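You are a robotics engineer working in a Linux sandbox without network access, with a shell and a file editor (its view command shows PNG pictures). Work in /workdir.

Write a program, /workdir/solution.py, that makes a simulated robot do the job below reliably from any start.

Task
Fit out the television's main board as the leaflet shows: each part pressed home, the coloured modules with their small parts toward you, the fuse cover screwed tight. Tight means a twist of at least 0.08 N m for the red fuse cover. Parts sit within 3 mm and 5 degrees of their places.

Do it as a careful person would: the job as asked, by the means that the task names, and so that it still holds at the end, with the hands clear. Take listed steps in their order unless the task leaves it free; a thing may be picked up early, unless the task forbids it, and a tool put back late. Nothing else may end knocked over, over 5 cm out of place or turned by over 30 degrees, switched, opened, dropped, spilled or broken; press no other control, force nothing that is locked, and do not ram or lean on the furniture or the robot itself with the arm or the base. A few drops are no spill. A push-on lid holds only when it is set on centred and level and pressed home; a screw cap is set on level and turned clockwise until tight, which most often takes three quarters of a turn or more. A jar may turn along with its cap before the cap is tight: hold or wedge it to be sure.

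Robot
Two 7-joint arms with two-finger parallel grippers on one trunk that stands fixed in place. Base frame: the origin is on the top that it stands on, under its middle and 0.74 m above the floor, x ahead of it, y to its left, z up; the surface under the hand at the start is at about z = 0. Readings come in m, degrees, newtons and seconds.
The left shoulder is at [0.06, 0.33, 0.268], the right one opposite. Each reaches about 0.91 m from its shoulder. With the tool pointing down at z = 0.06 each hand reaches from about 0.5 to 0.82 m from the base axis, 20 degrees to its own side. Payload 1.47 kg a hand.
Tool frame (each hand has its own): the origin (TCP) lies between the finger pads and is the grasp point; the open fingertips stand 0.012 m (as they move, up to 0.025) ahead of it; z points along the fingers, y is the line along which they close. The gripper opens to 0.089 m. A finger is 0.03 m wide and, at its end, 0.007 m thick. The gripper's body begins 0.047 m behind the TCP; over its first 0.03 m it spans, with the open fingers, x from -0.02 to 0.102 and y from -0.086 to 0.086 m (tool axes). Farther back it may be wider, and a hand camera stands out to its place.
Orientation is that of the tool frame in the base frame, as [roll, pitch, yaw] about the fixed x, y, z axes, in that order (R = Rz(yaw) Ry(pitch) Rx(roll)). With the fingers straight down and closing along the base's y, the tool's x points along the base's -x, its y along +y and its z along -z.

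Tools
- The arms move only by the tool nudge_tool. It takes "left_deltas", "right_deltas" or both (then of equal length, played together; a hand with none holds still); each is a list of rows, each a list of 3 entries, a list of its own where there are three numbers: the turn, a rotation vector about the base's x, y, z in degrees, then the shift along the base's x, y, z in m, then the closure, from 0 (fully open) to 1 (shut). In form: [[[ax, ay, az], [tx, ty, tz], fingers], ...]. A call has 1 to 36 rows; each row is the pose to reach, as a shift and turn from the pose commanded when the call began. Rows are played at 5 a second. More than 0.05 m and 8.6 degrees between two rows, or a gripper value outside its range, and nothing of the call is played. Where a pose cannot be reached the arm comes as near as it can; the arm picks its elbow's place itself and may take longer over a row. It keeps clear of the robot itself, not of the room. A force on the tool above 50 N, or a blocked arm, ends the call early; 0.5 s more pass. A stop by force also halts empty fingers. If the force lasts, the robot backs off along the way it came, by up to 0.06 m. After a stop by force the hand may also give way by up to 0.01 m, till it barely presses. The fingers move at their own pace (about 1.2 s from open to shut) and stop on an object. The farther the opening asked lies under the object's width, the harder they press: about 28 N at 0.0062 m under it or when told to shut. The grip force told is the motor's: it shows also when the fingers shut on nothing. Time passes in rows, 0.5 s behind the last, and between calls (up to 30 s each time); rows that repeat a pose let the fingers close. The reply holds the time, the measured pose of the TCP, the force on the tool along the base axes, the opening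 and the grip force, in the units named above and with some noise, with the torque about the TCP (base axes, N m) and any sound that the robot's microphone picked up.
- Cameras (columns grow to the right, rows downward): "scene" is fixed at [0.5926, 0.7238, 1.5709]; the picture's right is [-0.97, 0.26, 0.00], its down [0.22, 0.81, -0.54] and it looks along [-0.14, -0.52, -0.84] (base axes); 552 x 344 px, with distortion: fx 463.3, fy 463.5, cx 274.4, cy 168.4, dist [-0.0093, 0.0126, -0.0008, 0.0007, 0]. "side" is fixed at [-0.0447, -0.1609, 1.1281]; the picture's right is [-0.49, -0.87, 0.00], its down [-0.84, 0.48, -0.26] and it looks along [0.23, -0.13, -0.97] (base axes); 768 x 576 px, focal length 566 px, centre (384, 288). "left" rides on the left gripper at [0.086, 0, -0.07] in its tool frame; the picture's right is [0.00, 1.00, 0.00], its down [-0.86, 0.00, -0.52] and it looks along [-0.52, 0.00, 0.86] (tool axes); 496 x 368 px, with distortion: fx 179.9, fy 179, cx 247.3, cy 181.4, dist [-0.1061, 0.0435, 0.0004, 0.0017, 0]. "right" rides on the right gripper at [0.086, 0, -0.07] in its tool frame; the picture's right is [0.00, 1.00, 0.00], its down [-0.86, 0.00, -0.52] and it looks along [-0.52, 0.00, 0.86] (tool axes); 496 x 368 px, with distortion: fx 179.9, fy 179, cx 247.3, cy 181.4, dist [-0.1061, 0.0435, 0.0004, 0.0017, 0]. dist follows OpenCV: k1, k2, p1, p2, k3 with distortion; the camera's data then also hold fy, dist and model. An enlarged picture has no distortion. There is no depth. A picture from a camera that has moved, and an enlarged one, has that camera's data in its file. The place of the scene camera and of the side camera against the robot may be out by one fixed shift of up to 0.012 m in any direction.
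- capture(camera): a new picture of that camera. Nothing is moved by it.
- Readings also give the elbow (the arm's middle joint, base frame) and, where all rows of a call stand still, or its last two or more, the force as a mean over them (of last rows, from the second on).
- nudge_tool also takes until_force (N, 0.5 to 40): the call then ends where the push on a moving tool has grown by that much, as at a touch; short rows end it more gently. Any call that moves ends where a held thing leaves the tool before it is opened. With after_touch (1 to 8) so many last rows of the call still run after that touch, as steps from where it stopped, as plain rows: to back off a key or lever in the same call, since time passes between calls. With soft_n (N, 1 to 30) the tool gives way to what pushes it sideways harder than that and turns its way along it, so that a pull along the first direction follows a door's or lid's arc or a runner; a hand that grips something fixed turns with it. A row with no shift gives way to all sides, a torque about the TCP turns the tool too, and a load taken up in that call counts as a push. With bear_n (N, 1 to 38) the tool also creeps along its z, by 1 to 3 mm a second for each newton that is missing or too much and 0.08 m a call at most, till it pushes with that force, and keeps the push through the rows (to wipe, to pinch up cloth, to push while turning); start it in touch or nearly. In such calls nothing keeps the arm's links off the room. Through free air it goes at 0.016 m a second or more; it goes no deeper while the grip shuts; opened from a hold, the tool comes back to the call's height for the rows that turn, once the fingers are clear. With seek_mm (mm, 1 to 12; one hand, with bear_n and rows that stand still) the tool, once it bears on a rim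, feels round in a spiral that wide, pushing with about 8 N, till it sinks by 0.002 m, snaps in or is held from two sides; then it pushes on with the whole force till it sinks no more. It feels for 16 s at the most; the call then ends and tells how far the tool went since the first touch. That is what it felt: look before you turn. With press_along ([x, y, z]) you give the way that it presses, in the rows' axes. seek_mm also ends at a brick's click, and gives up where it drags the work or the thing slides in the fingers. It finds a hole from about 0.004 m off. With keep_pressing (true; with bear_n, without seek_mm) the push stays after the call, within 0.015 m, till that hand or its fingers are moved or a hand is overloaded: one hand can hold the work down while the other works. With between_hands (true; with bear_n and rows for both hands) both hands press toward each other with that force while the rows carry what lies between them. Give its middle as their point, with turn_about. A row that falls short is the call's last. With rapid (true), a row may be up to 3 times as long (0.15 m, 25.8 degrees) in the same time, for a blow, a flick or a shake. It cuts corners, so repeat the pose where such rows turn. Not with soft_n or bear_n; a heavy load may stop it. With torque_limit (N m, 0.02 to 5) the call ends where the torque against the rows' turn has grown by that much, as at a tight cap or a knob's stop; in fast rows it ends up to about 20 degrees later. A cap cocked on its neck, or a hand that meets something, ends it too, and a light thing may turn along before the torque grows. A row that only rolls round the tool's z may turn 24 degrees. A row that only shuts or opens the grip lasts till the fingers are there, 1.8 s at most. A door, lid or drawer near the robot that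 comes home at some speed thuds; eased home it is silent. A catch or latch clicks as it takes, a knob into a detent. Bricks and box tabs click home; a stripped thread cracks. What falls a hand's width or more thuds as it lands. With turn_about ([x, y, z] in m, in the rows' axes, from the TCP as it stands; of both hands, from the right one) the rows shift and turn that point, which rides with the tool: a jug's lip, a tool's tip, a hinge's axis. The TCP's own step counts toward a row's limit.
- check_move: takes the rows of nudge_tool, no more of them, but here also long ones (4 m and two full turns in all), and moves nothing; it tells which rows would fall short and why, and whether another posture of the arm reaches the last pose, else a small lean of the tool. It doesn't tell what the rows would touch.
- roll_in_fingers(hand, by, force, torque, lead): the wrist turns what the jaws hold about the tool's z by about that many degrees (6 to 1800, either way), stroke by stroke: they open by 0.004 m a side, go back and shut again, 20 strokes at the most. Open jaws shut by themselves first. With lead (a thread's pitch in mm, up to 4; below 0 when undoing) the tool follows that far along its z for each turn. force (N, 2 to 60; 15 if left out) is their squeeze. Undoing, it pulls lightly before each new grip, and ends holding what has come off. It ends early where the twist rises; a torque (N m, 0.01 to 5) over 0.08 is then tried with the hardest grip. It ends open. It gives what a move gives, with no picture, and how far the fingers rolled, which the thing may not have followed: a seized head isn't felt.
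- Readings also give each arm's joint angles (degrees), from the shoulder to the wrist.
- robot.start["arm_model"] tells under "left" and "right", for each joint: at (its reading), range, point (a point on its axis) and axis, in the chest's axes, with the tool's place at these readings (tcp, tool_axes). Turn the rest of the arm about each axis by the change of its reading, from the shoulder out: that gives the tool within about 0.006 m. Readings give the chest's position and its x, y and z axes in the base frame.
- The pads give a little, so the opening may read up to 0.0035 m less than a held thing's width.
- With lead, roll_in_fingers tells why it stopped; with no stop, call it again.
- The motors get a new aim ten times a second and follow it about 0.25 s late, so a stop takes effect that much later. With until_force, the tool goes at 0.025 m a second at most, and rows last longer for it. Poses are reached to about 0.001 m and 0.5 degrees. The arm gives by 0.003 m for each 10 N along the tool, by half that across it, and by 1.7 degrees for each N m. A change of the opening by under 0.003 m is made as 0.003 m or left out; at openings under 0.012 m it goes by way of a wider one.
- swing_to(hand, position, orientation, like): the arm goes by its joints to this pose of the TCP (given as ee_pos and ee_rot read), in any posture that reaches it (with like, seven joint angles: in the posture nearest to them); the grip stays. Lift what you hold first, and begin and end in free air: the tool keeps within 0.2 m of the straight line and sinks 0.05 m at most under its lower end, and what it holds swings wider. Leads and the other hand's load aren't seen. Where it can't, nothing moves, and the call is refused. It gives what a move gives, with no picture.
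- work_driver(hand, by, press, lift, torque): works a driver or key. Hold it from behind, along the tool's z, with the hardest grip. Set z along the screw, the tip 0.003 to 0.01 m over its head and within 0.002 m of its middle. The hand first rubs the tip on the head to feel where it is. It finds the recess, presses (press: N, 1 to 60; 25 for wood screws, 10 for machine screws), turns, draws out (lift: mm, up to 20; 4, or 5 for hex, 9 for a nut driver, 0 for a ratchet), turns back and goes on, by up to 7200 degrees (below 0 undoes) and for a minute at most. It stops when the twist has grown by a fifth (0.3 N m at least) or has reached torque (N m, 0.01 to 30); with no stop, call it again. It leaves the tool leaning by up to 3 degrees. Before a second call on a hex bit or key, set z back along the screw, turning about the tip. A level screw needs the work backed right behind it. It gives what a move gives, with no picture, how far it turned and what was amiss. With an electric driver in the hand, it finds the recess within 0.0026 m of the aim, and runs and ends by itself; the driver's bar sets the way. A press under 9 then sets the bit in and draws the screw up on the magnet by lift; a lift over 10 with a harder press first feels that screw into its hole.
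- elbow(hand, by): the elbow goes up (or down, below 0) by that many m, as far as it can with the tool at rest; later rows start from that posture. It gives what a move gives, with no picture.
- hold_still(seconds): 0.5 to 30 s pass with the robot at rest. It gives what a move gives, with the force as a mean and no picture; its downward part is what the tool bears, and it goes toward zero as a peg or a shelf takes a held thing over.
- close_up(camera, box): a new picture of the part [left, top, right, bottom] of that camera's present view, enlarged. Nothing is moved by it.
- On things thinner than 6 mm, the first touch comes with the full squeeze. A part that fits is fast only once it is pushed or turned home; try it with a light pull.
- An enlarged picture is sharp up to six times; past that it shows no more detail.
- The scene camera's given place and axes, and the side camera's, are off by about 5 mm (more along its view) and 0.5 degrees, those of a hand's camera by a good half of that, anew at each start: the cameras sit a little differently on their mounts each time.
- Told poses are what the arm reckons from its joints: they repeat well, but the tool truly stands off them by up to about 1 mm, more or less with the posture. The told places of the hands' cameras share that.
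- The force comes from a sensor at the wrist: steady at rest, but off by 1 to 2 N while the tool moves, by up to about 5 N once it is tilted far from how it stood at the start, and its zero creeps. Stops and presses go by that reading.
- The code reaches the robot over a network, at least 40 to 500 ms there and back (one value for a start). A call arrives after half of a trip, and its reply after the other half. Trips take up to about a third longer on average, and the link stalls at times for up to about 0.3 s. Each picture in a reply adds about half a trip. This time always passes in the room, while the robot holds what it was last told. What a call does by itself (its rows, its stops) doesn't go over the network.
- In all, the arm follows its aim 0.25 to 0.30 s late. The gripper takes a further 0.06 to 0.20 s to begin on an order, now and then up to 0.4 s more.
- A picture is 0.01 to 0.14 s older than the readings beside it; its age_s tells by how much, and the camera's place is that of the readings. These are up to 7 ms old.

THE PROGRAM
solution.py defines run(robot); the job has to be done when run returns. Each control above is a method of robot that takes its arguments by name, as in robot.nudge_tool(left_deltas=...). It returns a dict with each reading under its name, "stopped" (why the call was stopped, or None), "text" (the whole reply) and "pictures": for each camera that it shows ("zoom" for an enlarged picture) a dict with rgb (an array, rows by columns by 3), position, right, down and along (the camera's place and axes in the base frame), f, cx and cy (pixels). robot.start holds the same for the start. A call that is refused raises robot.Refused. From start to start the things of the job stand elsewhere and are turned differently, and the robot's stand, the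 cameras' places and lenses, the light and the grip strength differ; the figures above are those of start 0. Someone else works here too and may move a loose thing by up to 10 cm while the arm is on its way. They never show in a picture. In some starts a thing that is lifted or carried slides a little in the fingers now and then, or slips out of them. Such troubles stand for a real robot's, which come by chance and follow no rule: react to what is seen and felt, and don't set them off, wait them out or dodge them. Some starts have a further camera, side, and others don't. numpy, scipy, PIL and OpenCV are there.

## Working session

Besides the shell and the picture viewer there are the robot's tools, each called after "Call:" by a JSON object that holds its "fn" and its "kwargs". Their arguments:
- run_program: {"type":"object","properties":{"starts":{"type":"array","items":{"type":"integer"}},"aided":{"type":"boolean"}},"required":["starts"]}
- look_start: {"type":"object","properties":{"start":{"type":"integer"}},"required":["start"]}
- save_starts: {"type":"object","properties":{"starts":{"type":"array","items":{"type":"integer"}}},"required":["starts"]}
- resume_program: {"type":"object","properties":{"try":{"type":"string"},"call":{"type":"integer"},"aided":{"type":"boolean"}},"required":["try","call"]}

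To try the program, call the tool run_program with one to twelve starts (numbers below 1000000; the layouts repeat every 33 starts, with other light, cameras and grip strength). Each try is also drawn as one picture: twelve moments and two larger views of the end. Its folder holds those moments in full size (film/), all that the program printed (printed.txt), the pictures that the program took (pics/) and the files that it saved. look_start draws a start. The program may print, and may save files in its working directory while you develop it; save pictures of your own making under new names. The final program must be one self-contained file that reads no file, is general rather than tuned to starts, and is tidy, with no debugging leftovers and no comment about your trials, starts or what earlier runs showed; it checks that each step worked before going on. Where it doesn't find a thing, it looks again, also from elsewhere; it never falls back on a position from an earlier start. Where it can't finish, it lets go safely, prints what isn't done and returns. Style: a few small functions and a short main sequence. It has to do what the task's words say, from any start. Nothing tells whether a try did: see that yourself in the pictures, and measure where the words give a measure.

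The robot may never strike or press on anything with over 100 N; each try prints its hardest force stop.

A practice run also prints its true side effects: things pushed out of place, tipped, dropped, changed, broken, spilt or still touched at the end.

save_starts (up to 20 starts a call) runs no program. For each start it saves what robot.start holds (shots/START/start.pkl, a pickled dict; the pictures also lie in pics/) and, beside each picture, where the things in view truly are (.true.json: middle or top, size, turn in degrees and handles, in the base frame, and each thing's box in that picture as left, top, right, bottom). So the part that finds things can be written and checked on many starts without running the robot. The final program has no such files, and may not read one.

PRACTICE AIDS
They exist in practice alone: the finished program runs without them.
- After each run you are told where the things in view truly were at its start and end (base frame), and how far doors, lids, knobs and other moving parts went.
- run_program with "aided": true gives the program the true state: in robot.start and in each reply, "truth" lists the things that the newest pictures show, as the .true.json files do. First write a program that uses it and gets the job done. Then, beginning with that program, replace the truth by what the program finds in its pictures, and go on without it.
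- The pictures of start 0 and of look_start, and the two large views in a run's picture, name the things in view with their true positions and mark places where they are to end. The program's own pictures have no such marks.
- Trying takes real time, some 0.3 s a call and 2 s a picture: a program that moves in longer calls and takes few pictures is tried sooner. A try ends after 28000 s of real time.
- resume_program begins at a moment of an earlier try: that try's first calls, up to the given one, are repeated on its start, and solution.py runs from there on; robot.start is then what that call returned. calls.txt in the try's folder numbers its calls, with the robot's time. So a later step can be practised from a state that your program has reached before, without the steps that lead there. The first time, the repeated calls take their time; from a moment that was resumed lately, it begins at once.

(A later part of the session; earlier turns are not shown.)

```bash
cd /workdir && cat src/35_search.py src/40_motion.py src/50_cell.py
```

```text
# ---------------------------------------------------------------- finding things

RNG = np.random.default_rng(0)
UPRIGHT, LYING, UPSIDE_DOWN = [np.eye(4)], [turn(Y, 90), turn(Y, -90), turn(X, 90)], [turn(X, 180)]
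ANY_REST = UPRIGHT + LYING + UPSIDE_DOWN
QUARTER_TURNS = [pose(axes=axes) for axes in Rotation.create_group("O").as_matrix().round()]
BENCH_SKIN, BOARD_SKIN, LEAFLET_SKIN = Skin(FRAME + TRAYS, 1500), Skin(BOARD, 9000), Skin(LEAFLET, 600)


def judge(skin, poses, sights):
    return sum(sight.judge(skin, poses) for sight in sights)


def climb(skin, poses, sights, leeway, keeps=(32, 20, 14, 10, 8, 8, 6, 6)):
    """Shake the best of the poses, ever more gently, toward the colours in the sights; the best come first."""
    gains = np.concatenate([judge(skin, poses[k:k + 400], sights)[0] for k in range(0, len(poses), 400)])
    for stage, keep in enumerate(keeps):
        trials = np.repeat(poses[np.argsort(-gains)[:keep]], 14, axis=0)
        steps = RNG.normal(size=(len(trials), 6)) @ leeway.T * 0.78 ** stage
        steps[::14] = 0
        turns = Rotation.from_rotvec(steps[:, 3:]).as_matrix()
        arms = trials[:, :3, :3] @ skin.points.mean(0)
        trials[:, :3, 3] += steps[:, :3] + arms - np.einsum("nij,nj->ni", turns, arms)
        trials[:, :3, :3] = turns @ trials[:, :3, :3]
        gains = judge(skin, trials, sights)[0].reshape(-1, 14)
        poses, gains = trials[gains.argmax(1) + np.arange(0, len(trials), 14)], gains.max(1)
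    return poses[np.argsort(-gains)]


def resting(kind, feet, rests, step=15):
    """The poses in which a part rests over points of the floor, at every so many degrees of heading."""
    ways = [pose(np.abs(rest[2, :3]) @ kind.half * Z) @ turn(Z, yaw) @ rest @ pose(-kind.middle)
            for rest in rests for yaw in range(0, 360, step)]
    return np.concatenate([pose(foot) @ np.array(ways) for foot in feet])


def floor_under(bodies, points):
    """The points dropped onto the bodies, and the colour that each lands on."""
    eye = np.array([0.3, -0.1, 100.0])
    rays = points * [1, 1, 0] - eye
    depth, colour = cast(bodies, eye, rays)
    return eye + rays * np.minimum(depth, 2)[:, None], colour


def hot_spots(kind, floor, sights, count):
    """The points of the floor over which the sights show most of the part's colours."""
    size, heights = 2 * np.prod(kind.half) ** (1 / 3), np.array([kind.half[0], *kind.half[2] * np.array([1, 1.8])])
    heat, probes = np.zeros(3 * len(floor)), (floor + heights[:, None, None] * Z).reshape(-1, 3)
    colours = [colour for colour in PALETTE if np.mean(kind.skin.colours == colour) > 0.2]
    for sight in sights:
        view = sight.view
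        width = max(2, round(0.35 * size * view.f / np.median(sight.depth)))
        gain = cv2.blur((view.likeness[colours].max(0) - sight.explained).reshape(view.rows, -1), (width, width))
        index, seen = sight.spots(apply(inverse(view.pose), probes).T)
        heat += seen * np.maximum(gain.ravel()[index], -0.3)
    found, heat = [], heat.reshape(3, -1).max(0)
    while len(found) < count and heat.max() > 0.3:
        found.append(floor[heat.argmax()])
        heat[np.linalg.norm(floor - found[-1], axis=1) < 30 * MM] = 0
    return found


def pick_out(wanted, floor, sights, rests, mistakes):
    """Find the wanted kinds (a list with repeats) over the floor's points, the plainest first: (kind, pose) pairs."""
    candidates, found = [], []
    for kind in dict.fromkeys(wanted):
        for foot in hot_spots(kind, floor, sights, wanted.count(kind) + 1 + len(mistakes)):
            near = [sight for sight in sights if sight.view.shows(foot, -40)]
            poses = climb(kind.skin, resting(kind, [foot], rests), near, spread([6, 6, 1], [0, 0, 12]))[:1]
            middle = apply(poses[0], kind.middle)
            if not any(part.kind is kind and np.linalg.norm(part.middle - middle) < 20 * MM for part in mistakes):
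                candidates.append((kind, poses, near))
    while candidates:
        verdicts = [judge(kind.skin, poses, near)[:, 0] for kind, poses, near in candidates]
        best = int(np.argmax([gain - 0.5 * area for gain, area in verdicts]))
        (kind, poses, near), (gain, area) = candidates.pop(best), verdicts[best]
        if gain > 0.7 * area + 40 and wanted.count(kind) > [each for each, _ in found].count(kind):
            T, support = align(kind.solids, poses[0], near, spread([3, 3, 1], [3, 3, 6]), (4, 2))
            if support > 0.25:
                found.append((kind, T))
                for sight in near:
                    sight.add([(kind.solids, T)])
    return found


def twins(kind, T):
    """The distinct poses in which the part would fill about the same space."""
    found = []
    for twist in sorted(QUARTER_TURNS, key=lambda twist: -twist.trace()):
        same = any(np.allclose(other[:3, 2], twist[:3, 2]) if kind.round else
                   np.isclose(other @ kind.spins, twist).all((1, 2)).any() for other in found)
        if not same and np.abs(np.abs(twist[:3, :3]) @ kind.half - kind.half).max() < 2.5 * MM:
            found.append(twist)
    return [T @ pose(kind.middle) @ twist @ pose(-kind.middle) for twist in found]


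def merit(kind, T, support, sights):
    """How well a pose fits: by the share of its edges that was found, by its colours and by its marks."""
    gain, area = judge(kind.skin, T[None], sights)[:, 0]
    marks = edges_in(sights, kind.marks, T, 1.0, kind.solids) if kind.marks else []
    shown = sum(edges.pull(T, 0.6)[2] - 0.3 * edges.weight.sum() for edges in marks)
    return (4 * support + gain / (0.5 * area + len(sights) * 2 * np.prod(kind.half / MM) ** (2 / 3))
            + 2 * shown / (sum(edges.weight.sum() for edges in marks) + 8))


def colours_agree(kind, T, sights):
    gain, area = judge(kind.skin, T[None], sights)[:, 0]
    return gain >= 0.3 * area - 100


def unspun(kind, T, like):
    """The pose, with a round part turned about its axis so that its y lies as in the other pose."""
    x = unit(np.cross(like[:3, 1], T[:3, 2]))
    return pose(T[:3, 3], np.column_stack([x, np.cross(T[:3, 2], x), T[:3, 2]])) if kind.round else T


def pinpoint(kind, guesses, sights, tumbled=False):
    """The pose of a part in close sights, from guesses at it, and the share of its edges that was found."""
    if tumbled:
        middle = apply(guesses[0], kind.middle)
        guesses = np.array([pose(middle, axes) @ pose(-kind.middle) for axes in Rotation.random(600, RNG).as_matrix()])
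    leeway = spread(6, 15) if tumbled else spread([6, 6, 3], [4, 4, 12])
    poses = climb(kind.skin, guesses, sights, leeway, keeps=(60, 40, 24, 16, 12, 10, 8, 8, 6))

    def best_of(starts):
        fits = [align(kind.solids, T, sights, spread(4, 8)) for T in starts]
        return max(fits, key=lambda fit: merit(kind, *fit, sights))

    T, support = best_of(twins(kind, best_of([*poses[:4], guesses[0]])[0]))
    level = np.cross(T[:3, 2], Z if abs(T[2, 2]) < 0.95 else X)
    return unspun(kind, T, pose(axes=np.column_stack([X, level, Z]))), support


def find_board(sights):
    """The board with its trays, anywhere before the robot."""
    headings = np.array([turn(Z, yaw) for yaw in range(-24, 25, 8)])
    poses = np.concatenate([pose(at) @ headings for at in lattice(np.arange(0.15, 0.6, 0.025), np.arange(-0.6, 0.5, 0.025))])
    T = climb(BENCH_SKIN, poses, sights, spread([10, 10, 0], [0, 0, 3]), keeps=(8, 6, 4, 3, 2, 2, 2, 2, 1))[0]
    return align(BOARD + TRAYS, T, sights, spread([8, 8, 0], [0, 0, 2]), (8, 4))


def find_leaflet(board, sights):
    """The leaflet behind the board, in its own leaning frame."""
    places = lattice(np.arange(0.1, 0.35, 0.03), np.arange(-0.3, 0.31, 0.03))
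    T = climb(LEAFLET_SKIN, np.array([board @ pose(at) @ LEAFLET_LEAN for at in places]), sights,
              spread([10, 10, 0], [0, 0, 3]), keeps=(8, 6, 4, 3, 2, 2))[0]
    return max((align(LEAFLET, pose(back * board[:3, 0]) @ T, sights, spread([20, 20, 0], [0, 0, 5]), (20, 10, 5, 3))
                for back in np.arange(-0.12, 0.121, 0.02)), key=lambda fit: fit[1])
# ---------------------------------------------------------------- moving an arm

class Setback(Exception):
    """A step didn't go as planned."""


class Arm:
    def __init__(self, robot, side):
        self.robot, self.side = robot, side
        self.mount = np.eye(4)      # the camera's true pose from its told one
        self.wood = np.zeros(3)     # the tone of the bench in that camera
        self.closure = 0.0
        self.part = self.grasp = None
        self.read(robot.start)

    def read(self, reply):
        def reading(name):
            return np.array(reply[f"{self.side}_{name}"], float)

        self.tcp = pose(reading("ee_pos"), Rotation.from_euler("xyz", reading("ee_rot"), degrees=True).as_matrix())
        self.joints = reading("joint angles") * SENSE[self.side]
        self.force, self.opening = reading("contact_force"), float(reading("opening"))
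        self.stopped = reply.get("stopped")
        self.heard = " ".join(line for line in reply.get("text", "").split("\n") if line.startswith("heard"))
        return reply

    def call(self, control, **arguments):
        self.stopped = None
        try:
            reply = self.read(getattr(self.robot, control)(**arguments))
        except self.robot.Refused as refusal:
            raise Setback(f"{control} was refused: {refusal}") from None
        if self.part and self.opening < 0.5 * self.grasp.width:
            lost, self.part = self.part, None
            raise Setback(f"the {lost.kind.name} slipped out of the fingers")
        return reply

    def hand(self):
        """The balls of the gripper and of what it holds."""
        if not self.part:
            return hand_balls(self.opening)
        return hand_balls(self.opening, apply(inverse(self.grasp.tool), self.part.kind.skin.points[::5]))

    def play(self, steps, **options):
        rows = [[np.degrees(step[3:]).tolist(), step[:3].tolist(), self.closure] for step in steps]
        self.call("nudge_tool", **{f"{self.side}_deltas": rows}, **options)

    def slide(self, goal, pace=25 * MM, **options):
        """Go straight to the goal, so far a row."""
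        step = step_between(self.tcp, goal)
        count = int(np.clip(np.ceil(max(np.linalg.norm(step[:3]) / pace, np.degrees(np.linalg.norm(step[3:])) / 6)), 1, 35))
        self.play([step * min(1, row / count) for row in range(1, count + 2)], **options)

    def feel_way(self, goal, force=8):
        """Go to the goal through what should be free air."""
        self.slide(goal, until_force=force)
        if self.stopped or np.linalg.norm(self.tcp[:3, 3] - goal[:3, 3]) > 4 * MM:
            raise Setback(f"the {self.side} hand met something: {self.stopped}")

    def set_opening(self, opening):
        self.closure = float(np.clip(1 - opening / WIDEST, 0, 1))
        self.play([np.zeros(6)])

    def swing(self, joints):
        """One straight move of the joints; it fails if the tool doesn't arrive."""
        goal = tool_pose(self.side, joints)
        self.call("swing_to", hand=self.side, position=goal[:3, 3].tolist(), like=(joints * SENSE[self.side]).tolist(),
                  orientation=Rotation.from_matrix(goal[:3, :3]).as_euler("xyz", degrees=True).tolist())
        if self.stopped or np.linalg.norm(self.tcp[:3, 3] - goal[:3, 3]) > 10 * MM:
            raise Setback(f"the {self.side} arm didn't arrive: {self.stopped}")

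    def hops(self, goal, least):
        """Split a straight move of the joints till the tool keeps close to a straight line in each piece."""
        for count in range(least, 8):
            line = np.linspace(self.joints, goal, 8 * count + 1)
            path = (links(self.side, line)[:, 7] @ TOOL)[:, :3, 3]
            chords = np.concatenate([np.linspace(a, b, 9)[:-1] for a, b in zip(path[::8], path[8::8])])
            if np.linalg.norm(path[:-1] - chords, axis=1).max() < 0.1 and (chords - path[:-1])[:, 2].max() < 0.035:
                break
        return line[8::8]

    def picture(self, points=None):
        """An enlarged picture that takes in the points, or the whole view."""
        lens = self.robot.start["pictures"][self.side]
        size = np.array(lens["rgb"].shape[1::-1])
        low, high = np.zeros(2), size
        if points is not None:
            local = apply(inverse(self.tcp @ CAMERA @ self.mount), points)
            flat = np.clip(local[:, :2] / np.maximum(local[:, 2:], 0.01), -1.4, 1.4)
            bulge = np.polyval([*lens["dist"][1::-1], 1], (flat ** 2).sum(1, keepdims=True))
            pixels = flat * bulge * lens["f"] + [lens["cx"], lens["cy"]]
            low = np.clip(pixels.min(0), 0, size - 20)
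            high = np.clip(pixels.max(0), low + 20, size)
        return self.robot.close_up(camera=self.side, box=np.round([*low, *high]).astype(int).tolist())["pictures"]["zoom"]
# ---------------------------------------------------------------- the work cell

CRUISE = 95 * MM        # between jobs the hands and their loads keep above this
OPEN_HAND = hand_balls(WIDEST)
ATTITUDES = np.array([turn(Z, yaw) @ DOWN @ turn(Y, lean) for lean in (0, 18, -18, 36, -36) for yaw in range(0, 360, 30)])


@dataclass(eq=False)
class Part:
    kind: Kind
    pose: np.ndarray
    home: bool = False

    @property
    def middle(self):
        return apply(self.pose, self.kind.middle)


def backed_off(T, height):
    """The tool raised by that much on the line along which its open fingers pass a part."""
    way, raised = Z - T[..., 2:3, 1] * T[..., :3, 1], T.copy()
    raised[..., :3, 3] += way * height / way[..., 2:]
    return raised


def aloft(T, hand):
    """The tool raised until all of the hand is at cruising height."""
    return backed_off(T, max(0, CRUISE + SAFE + 3 * MM - (apply(T, hand[:, :3])[:, 2] - hand[:, 3]).min()))


class Cell:
    """The two arms and what is known of the things round them."""

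    def __init__(self, robot):
        self.arms = [Arm(robot, side) for side in SHOULDER]
        self.board = self.leaflet = None
        self.parts, self.mistakes = [], []

    def other(self, arm):
        return self.arms[arm is self.arms[0]]

    def fixtures(self):
        if self.leaflet is None:
            return [(STAND, np.eye(4)), ([block(WOOD, 4000, 4000, (-40, 0))], np.eye(4))]
        return [(STAND, np.eye(4)), (TABLE + SURROUNDS + TRAYS + NESTS + BOARD, self.board), (LEAFLET, self.leaflet)]

    def bodies(self, but=None):
        return self.fixtures() + [(part.kind.solids, part.pose) for part in self.parts if part is not but]

    def hulls(self, but=None):
        return [([part.kind.hull], part.pose) for part in self.parts if part is not but]

    def obstacles(self, arm, bodies, other_at=PARKED):
        hand = OPEN_HAND[OPEN_HAND[:, 3] > 0]
        balls = np.c_[arm_balls(self.other(arm).side, other_at[None], hand)[0], np.r_[LINK_BALLS[:, 3], hand[:, 3]]]
        return Obstacles(self.fixtures() + bodies, np.vstack([MAST, balls]))

    def airspace(self, arm, other_at=PARKED):
        return self.obstacles(arm, [([block(UNKNOWN, 4000, 4000, (0, CRUISE / MM))], np.eye(4))], other_at)

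    def rise(self, arm):
        goal = aloft(arm.tcp, arm.hand())
        if goal[2, 3] > arm.tcp[2, 3] + 6 * MM:
            arm.slide(goal)

    def park(self, arm):
        if stride(arm.joints, PARKED) > 0.03:
            self.travel(arm, PARKED)

    def travel(self, arm, goal):
        """Swing the arm to the goal posture along a clear way, with the other arm out of it."""
        self.rise(arm)
        if goal is not PARKED:
            self.park(self.other(arm))
        airspace, trouble = self.airspace(arm, self.other(arm).joints), "no clear way"
        for attempt in range(6):
            way, held = find_way(arm.side, arm.joints, goal, arm.hand(), airspace, RNG, attempt > 1), arm.part
            try:
                for corner in way or []:
                    for hop in arm.hops(corner, least=1 + attempt % 3):
                        arm.swing(hop)
                if way:
                    return
            except Setback as setback:
                if arm.stopped or arm.part is not held:
                    raise
                trouble = setback
        raise Setback(f"the {arm.side} arm can't get there: {trouble}")

    def view(self, arm, points=None):
        robot = [body for each in self.arms for body in limbs(each.side, each.joints, each.tcp, each.opening)]
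        return View(arm.picture(points), arm.mount, arm.wood, robot)

    def viewpoints(self, arm, target, eye):
        """The (cost, posture) options from which the arm's camera, at eye, has the target in clear view."""
        airspace = self.airspace(arm)
        poses = ATTITUDES[angle((ATTITUDES @ CAMERA)[:, :3, :3] @ unit(Z - 0.3 * Y), unit(target - eye)) < 17]
        poses[:, :3, 3] = eye - poses[:, :3, :3] @ CAMERA[:3, 3]
        for T in poses[airspace.hand_gaps(poses, OPEN_HAND) > SAFE]:
            option = reachable(arm.side, [T], OPEN_HAND, airspace, arm.joints)
            if option and option[0] - 0.5 * stride(arm.joints, option[1]) < 0.7:
                yield option[0] + angle(T[:3, 2], -Z) / 200, option[1]

    def face(self, target, heading, slant, distance, arms=None, but=None):
        """Bring a camera to look down at the target from about that compass heading and slant; returns its arm."""
        arms = arms or sorted(self.arms, key=lambda arm: np.linalg.norm(SHOULDER[arm.side] - target)
                              - min(0.15, stride(arm.joints, PARKED)))
        bodies = self.bodies(but)
        for swerve, share, farther in VIEW_CHANGES:
            eye = target + (distance + farther) * (turn(Z, heading + swerve) @ turn(Y, slant * share))[:3, 2]
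            if cast(bodies, eye, (target - eye)[None])[0][0] > 0.97:
                for arm in arms:
                    if options := list(itertools.islice(self.viewpoints(arm, target, eye), 5)):
                        self.travel(arm, min(options, key=lambda option: option[0])[1])
                        arm.set_opening(WIDEST)
                        return arm
        return None


VIEW_CHANGES = sorted(itertools.product((0, 25, -25, 50, -50, 90, -90, 180), (1, 0.6, 0.2), (0, 0.06, 0.14)),
                      key=lambda change: abs(change[0]) / 60 + 2 * (1 - change[1]) + 6 * change[2])
```

```bash
cd /workdir && cat src/55_survey.py src/60_plan.py
```

```text
# ---------------------------------------------------------------- looking round

def locate_bench(cell):
    """Find the board and the leaflet from high above."""
    sights = []
    for arm in cell.arms:
        cell.park(arm)
    for arm in cell.arms:
        view = cell.view(arm)
        rays = view.rays()
        x, y, _ = (view.eye - rays * view.eye[2] / np.minimum(rays[:, 2:], -1e-6)).T
        view.wood = arm.wood = np.median(view.tones[(x > 0.1) & (x < 0.55) & (np.abs(y) < 0.55)], axis=0)
        sights.append(Sight(view, cell.fixtures()))
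    board, support = find_board(sights)
    if support < 0.25:
        raise Setback("the board isn't to be seen")
    for sight in sights:
        sight.add([(SURROUNDS + TRAYS + BOARD, board)])
    cell.board, cell.leaflet = board, find_leaflet(board, sights)[0]


def calibrate(cell, arm):
    """Look at the board from four sides to learn how the arm's camera sits, and just where the board is."""
    corners = apply(cell.board, lattice((-0.115, 0, 0.115), (-0.185, 0, 0.185), (0.03,)))
    views = [cell.view(arm, corners) for heading in range(0, 360, 90) if cell.face(corners[4], heading, 18, 0.25, [arm])]
    if len(views) < 3:
        raise Setback(f"the {arm.side} camera can't get round the board")
    for shift, reaches in ((4, (3, 1.5, 0.8)), (1.5, (1.5, 0.8)), (1, (1, 0.8))):
        seen = []
        for view in views:
            view.pose = view.told @ arm.mount
            sights, T = [Sight(view, [(TABLE, cell.board)])], cell.board
            if shift > 2:
                T = climb(BOARD_SKIN, T[None], sights, spread([3, 3, 2], 0.3), keeps=(1, 2, 2, 2, 2, 1))[0]
            seen.append(align(BOARD, T, sights, spread(shift, 0.5), reaches)[0])
        arm.mount, cell.board = solve_mount(views, seen, cell.board)


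def floor_points(cell, colours):
    """Points all over the bench where its bare surface has one of the colours."""
    bodies = [(STAND, np.eye(4)), (TABLE + SURROUNDS + TRAYS + FRAME, cell.board), (LEAFLET, cell.leaflet)]
    points, colour = floor_under(bodies, apply(cell.board, lattice(np.arange(-410, 430, 6), np.arange(-570, 620, 6)) * MM))
    return points[np.isin(colour, colours)]


def missing(cell):
    kinds = [kind for kind, _ in STEPS]
    for part in cell.parts:
        kinds.remove(part.kind)
    return kinds


def collect(cell, kinds, floor, sights, rests=ANY_REST):
    """Note the missing parts of these kinds that the sights show over the floor's points."""
    while found := pick_out([kind for kind in missing(cell) if kind in kinds], floor, sights, rests, cell.mistakes):
        cell.parts += [Part(kind, T) for kind, T in found]


def look_closer(cell, target, heading, slant, radius):
    arm = cell.face(target + 25 * MM * Z, heading, slant, 0.26)
    return [Sight(cell.view(arm, around(target, radius)), cell.bodies())] if arm else []


def survey(cell, needed, hint):
    """Find the loose parts afresh; while the needed kind is missing, search on, at first near the hint."""
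    cell.parts = [part for part in cell.parts if part.home]
    for kinds, nests in RACKS:
        feet = apply(cell.board, np.array(nests) * MM)
        if set(kinds) & set(missing(cell)):
            sights = look_closer(cell, feet.mean(0), 160, 25, np.ptp(feet, axis=0).max() / 2 + 50 * MM)
            collect(cell, kinds, feet, sights, UPRIGHT)
    for arm in cell.arms:
        cell.park(arm)
    tiles = [(arm, apply(cell.board, lattice((-0.2, 0, 0.2), (-0.22, 0, 0.22)) + (x, y, 0)))
             for arm, ys in zip(cell.arms, ((0.33, 0), (0, -0.37))) for y in ys for x in (-0.16, 0.19)]
    sights = [Sight(cell.view(arm, tile), cell.bodies()) for arm, tile in tiles]
    floor = floor_points(cell, [WOOD, SLATE])
    collect(cell, missing(cell), floor, sights)
    floor = floor_points(cell, [WOOD, SLATE, CIRCUIT, BLUE])
    doubt = 1.0 - 0.8 * np.any([sight.sees(floor + 12 * MM * Z) for sight in sights], axis=0)
    doubt *= 1 + 12 * np.exp(-(np.linalg.norm((floor - hint)[:, :2], axis=1) / 0.15) ** 2)
    for looks in range(30):
        if not missing(cell) or (looks >= 4 and needed not in missing(cell)):
            break
        offsets = np.linalg.norm(floor[::37, None, :2] - floor[:, :2], axis=2)
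        best = ((offsets < 70 * MM) @ doubt).argmax()
        sights = look_closer(cell, floor[::37][best], RNG.uniform(0, 360), 15, 0.13)
        doubt[offsets[best] < 80 * MM] *= 0.3
        for sight in sights:
            doubt[sight.sees(floor + 12 * MM * Z) & (offsets[best] < 0.13)] *= 0.2
        collect(cell, missing(cell), floor[(offsets[best] < 0.15) & ((floor[:, 2] < 0.01) | (needed in missing(cell)))], sights)


def telling_headings(part):
    """The two sides from which a part shows which way round it is."""
    axis = part.pose[:3, 0 if abs(part.pose[2, 2]) > 0.7 else 2]
    heading = np.degrees(np.arctan2(axis[1], axis[0]))
    return heading + 12, heading + 168


def inspect(cell, part):
    """Look at a part closely from two sides, and settle its pose."""
    kind, sights, headings = part.kind, [], []
    for _ in range(2):
        fresh = [heading for heading in telling_headings(part)
                 if all(abs((heading - used + 180) % 360 - 180) > 50 for used in headings)]
        for heading in fresh:
            if arm := cell.face(part.middle, heading, 34, 0.21, but=part):
                sights.append(Sight(cell.view(arm, around(part.middle, kind.radius + 22 * MM)), cell.bodies(but=part)))
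        if fresh and sights:
            headings += fresh
            feet = floor_under([(TABLE + TRAYS + FRAME, cell.board)], part.middle[None])[0]
            guesses = np.concatenate([part.pose[None], resting(kind, feet, ANY_REST)])
            part.pose, support = pinpoint(kind, guesses, sights)
            if support < WELL_SEEN:
                part.pose, support = max((part.pose, support), pinpoint(kind, guesses, sights, tumbled=True),
                                         key=lambda fit: merit(kind, *fit, sights))
            if support < BARELY_SEEN or not colours_agree(kind, part.pose, sights):
                break
    else:
        if sights:
            return
    cell.mistakes.append(part)
    raise Setback(f"there is no {kind.name} where one seemed to be")


WELL_SEEN, BARELY_SEEN = 0.5, 0.3
# ---------------------------------------------------------------- planning how to move a part

PAD = 30 * MM
STEEPEST = 76           # degrees that the tool may lean as it takes or leaves a part on the bench
STOPOVER_RESTS = UPRIGHT + LYING[:2]
COLUMN = np.array([0, 6, 12, 20, 30, 42, 56, 75]) * MM
BARE_BENCH = Obstacles([([block(WOOD, 4000, 4000, (-40, 0))], np.eye(4))], [])


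def lean_of(T):
    return angle(T[..., :3, 2], -Z)


def contact_patch(corners):
    """A part's width along y, and a grid over what flat fingers touch on both of those sides."""
    sides = [corners[sign * corners[:, 1] > (sign * corners[:, 1]).max() - 0.6 * MM] for sign in (1, -1)]
    low, high = np.max([side.min(0) for side in sides], 0), np.min([side.max(0) for side in sides], 0)
    xs, zs = (np.linspace(low[k], high[k], 2 + int((high[k] - low[k]) / (2 * MM))) for k in (0, 2))
    return round(low[1] - high[1], 4), lattice(xs, [(low[1] + high[1]) / 2], zs)


def grips(kind):
    """The ways to take a part: the tool's pose in its frame, the width held, a cost and a number for the direction."""
    frames = [*(kind.spins[:6] if kind.round else (np.eye(4), turn(Z, 90))), turn(X, 90)]
    for direction, (frame, lean, flip) in enumerate(itertools.product(frames, range(0, 360, 15), (0, 180))):
        width, patch = contact_patch(kind.corners @ frame[:3, :3])
        axes = (frame @ turn(Y, lean) @ turn(Z, flip))[:3, :3]
        points = apply(frame, patch) @ axes
        for aside, depth in itertools.product(np.array([0, 6, -6]) * MM, np.array([9, 12, 15, 19, 24]) * MM):
            x, tip = points[:, 0].mean() + aside, points[:, 2].min() + depth
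            held = points[(np.abs(points[:, 0] - x) < PAD / 2) & (points[:, 2] < tip)]
            firm = np.sqrt(held.var(0).sum()) if len(held) else 0
            if firm > 2 * MM and depth < np.ptp(points[:, 2]) + 9 * MM:
                cost = 3 * MM / firm + 12 * np.linalg.norm(held.mean(0) - kind.middle @ axes) + 20 * abs(aside)
                yield pose(axes @ [x, points[0, 1], tip - tip_ahead(width)], axes), width, cost, direction


def squeeze(obstacles, poses, widths):
    """How tight it is to come down to each tool pose and shut there (inf if too tight), and the opening to come with."""
    costs, openings = np.full(len(poses), np.inf), np.zeros(len(poses))
    for width in np.unique(widths):
        some = np.flatnonzero((widths == width) & (lean_of(poses) < STEEPEST) & (np.abs(poses[:, 2, 1]) < 0.6))
        gaps = obstacles.hand_gaps(poses[some], hand_balls(width))
        for play, extra in ((3.5 * MM, 0.4), (7 * MM, 0)):
            for height in COLUMN:
                some, gaps = some[gaps > 2 * MM], gaps[gaps > 2 * MM]
                gaps = np.minimum(gaps, obstacles.hand_gaps(backed_off(poses[some], height), hand_balls(width + 2 * play)))
            cost = np.where(gaps > 2 * MM, extra + 80 * np.maximum(0, 5 * MM - gaps), np.inf)
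            better = cost < costs[some]
            costs[some[better]], openings[some[better]] = cost[better], width + 2 * play
    return costs, openings


@dataclass
class Grasp:
    tool: np.ndarray    # the tool's pose in the part's frame
    width: float


@dataclass
class Stance:
    cost: float
    joints: np.ndarray  # the posture at cruising height
    opening: float
    pose: np.ndarray    # of the part


@dataclass
class Move:
    cost: float
    arm: Arm
    grasp: Grasp
    take: Stance
    put: Stance
    stopovers: int      # how often the part has still to be taken anew


@cache
def grip_table(kind):
    """The grips' columns, and how tight each is with the part in each of the rests on a bare bench."""
    tools, widths, costs, directions = map(np.array, zip(*grips(kind)))
    rests = [T @ tools for T in resting(kind, [0 * Z], STOPOVER_RESTS, 360)]
    tight = [np.where(np.abs(T[:, 2, 1]) < 0.3, squeeze(BARE_BENCH, T, widths)[0] + (lean_of(T) / 110) ** 2, np.inf)
             for T in rests]
    return tools, widths, costs, directions, np.array(tight)


class Planner:
    """Finds how to bring a part to its seat, by way of other rests on the bench where one grasp won't do."""

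    def __init__(self, cell, part, seat, whim=0.0):
        self.cell, self.kind, self.whim = cell, part.kind, whim
        self.seats = seat @ part.kind.spins
        self.obstacles = {arm: cell.obstacles(arm, cell.hulls(but=part)) for arm in cell.arms}
        self.things = Obstacles(cell.fixtures() + cell.hulls(but=part), MAST)
        self.tools, self.widths, costs, self.directions, tight = grip_table(part.kind)
        upright, seated = np.flatnonzero(lean_of(self.tools) < (1 if part.kind is COVER else 16)), costs + np.inf
        seated[upright] = (lean_of(self.tools[upright]) / 22) ** 2 + np.min(
            [squeeze(self.things, seat @ self.tools[upright], self.widths[upright])[0] for seat in self.seats[:2]], 0)
        self.costs = costs + [seated, tight[0], tight.min(0)] + whim * RNG.random(len(costs))
        self.stops = np.concatenate([resting(part.kind, [spot], STOPOVER_RESTS, 30) for spot in self.spots(part)])
        self.onward = cache(lambda stop, stopovers: self.move(self.stops[stop], stopovers, enough=1))

    def spots(self, part):
        """A few places on the bench with room all round, near the part's way."""
        cell = self.cell
        places = apply(cell.board, lattice(np.arange(-330, 380, 20), np.arange(-520, 480, 20)) * MM) * [1, 1, 0]
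        things = Obstacles([(STAND, np.eye(4)), (SURROUNDS + TRAYS + FRAME, cell.board), (LEAFLET, cell.leaflet),
                            *cell.hulls(but=part)], MAST)
        room = things.gaps(places[:, None] + 5 * MM * Z, np.array([part.kind.radius + 15 * MM]))
        costs = (12 * (FAR - room) + 10 * (room < 0) + self.whim * RNG.random(len(room))
                 + 0.6 * sum(np.linalg.norm(places - end, axis=1) for end in (part.middle, self.seats[0, :3, 3])))
        for _ in range(14):
            spot = places[costs.argmin()]
            costs[np.linalg.norm(places - spot, axis=1) < 70 * MM] = np.inf
            yield spot

    def stance(self, arm, T, grasp, tight, opening, near):
        """How the arm comes down to the part's pose T from the posture near; None if it can't."""
        hand = hand_balls(opening, apply(inverse(grasp.tool), self.kind.corners[::3]))
        top = aloft(T @ grasp.tool, hand)
        if self.obstacles[arm].hand_gaps([top], hand)[0] > SAFE:
            reach = reachable(arm.side, [top, T @ grasp.tool], hand_balls(opening), self.obstacles[arm], near)
            return reach and Stance(tight + reach[0], reach[1], opening, T)

    def delivery(self, arm, grasp, near, stopovers):
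        """The best stance to end a carry with, or None."""
        goals = self.stops if stopovers else self.seats
        tools = goals @ grasp.tool
        fit = np.flatnonzero((np.abs(tools[:, 2, 1]) < 0.3) & ((goals[:, 2, 2] > 0.9) | (stopovers > 1)))
        tight, openings = squeeze(self.things, tools[fit], np.full(len(fit), grasp.width))
        tight += 0.6 * fit / len(goals) * (stopovers > 0)
        stances = []
        for k in np.argsort(tight)[:min(60, np.isfinite(tight).sum())]:
            stance = self.stance(arm, goals[fit[k]], grasp, tight[k], openings[k], near)
            if stance and stopovers > 1 and not self.onward(fit[k], stopovers - 1):
                continue
            stances += [(stance, fit[k])] if stance else []
            if len(stances) >= (12, 10, 2)[stopovers]:
                break
        stances.sort(key=lambda option: option[0].cost)
        return next((stance for stance, stop in stances if not stopovers or self.onward(stop, stopovers - 1)), None)

    def move(self, start, stopovers, enough=3):
        """The best move from the pose start after which the part has to be taken anew so many times, or None."""
        fit = np.flatnonzero(np.isfinite(self.costs[stopovers]))
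        poses = start @ self.tools[fit]
        tight, openings = squeeze(self.things, poses, self.widths[fit])
        costs = self.costs[stopovers, fit] + (lean_of(poses) / 70) ** 2 + 2 * poses[:, 2, 1] ** 2
        order = np.argsort(costs + tight)[:np.isfinite(tight).sum()]
        order = order[np.sort(np.unique(self.directions[fit[order]], return_index=True)[1])]
        takes = []
        for k, arm in itertools.product(order, self.cell.arms):
            if len(takes) >= 8:
                break
            grasp = Grasp(self.tools[fit[k]], self.widths[fit[k]])
            if take := self.stance(arm, start, grasp, costs[k] + tight[k], openings[k], arm.joints):
                takes.append((take, arm, grasp))
        moves = (Move(take.cost + put.cost, arm, grasp, take, put, stopovers)
                 for take, arm, grasp in sorted(takes, key=lambda option: option[0].cost)
                 if (put := self.delivery(arm, grasp, take.joints, stopovers)))
        return min(itertools.islice(moves, enough), key=lambda move: move.cost, default=None)

    def first_move(self, start):
        for stopovers, enough in enumerate((4, 2, 1)):
            if move := self.move(start, stopovers, enough):
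                return move
        raise Setback(f"there is no way to take the {self.kind.name}")
```

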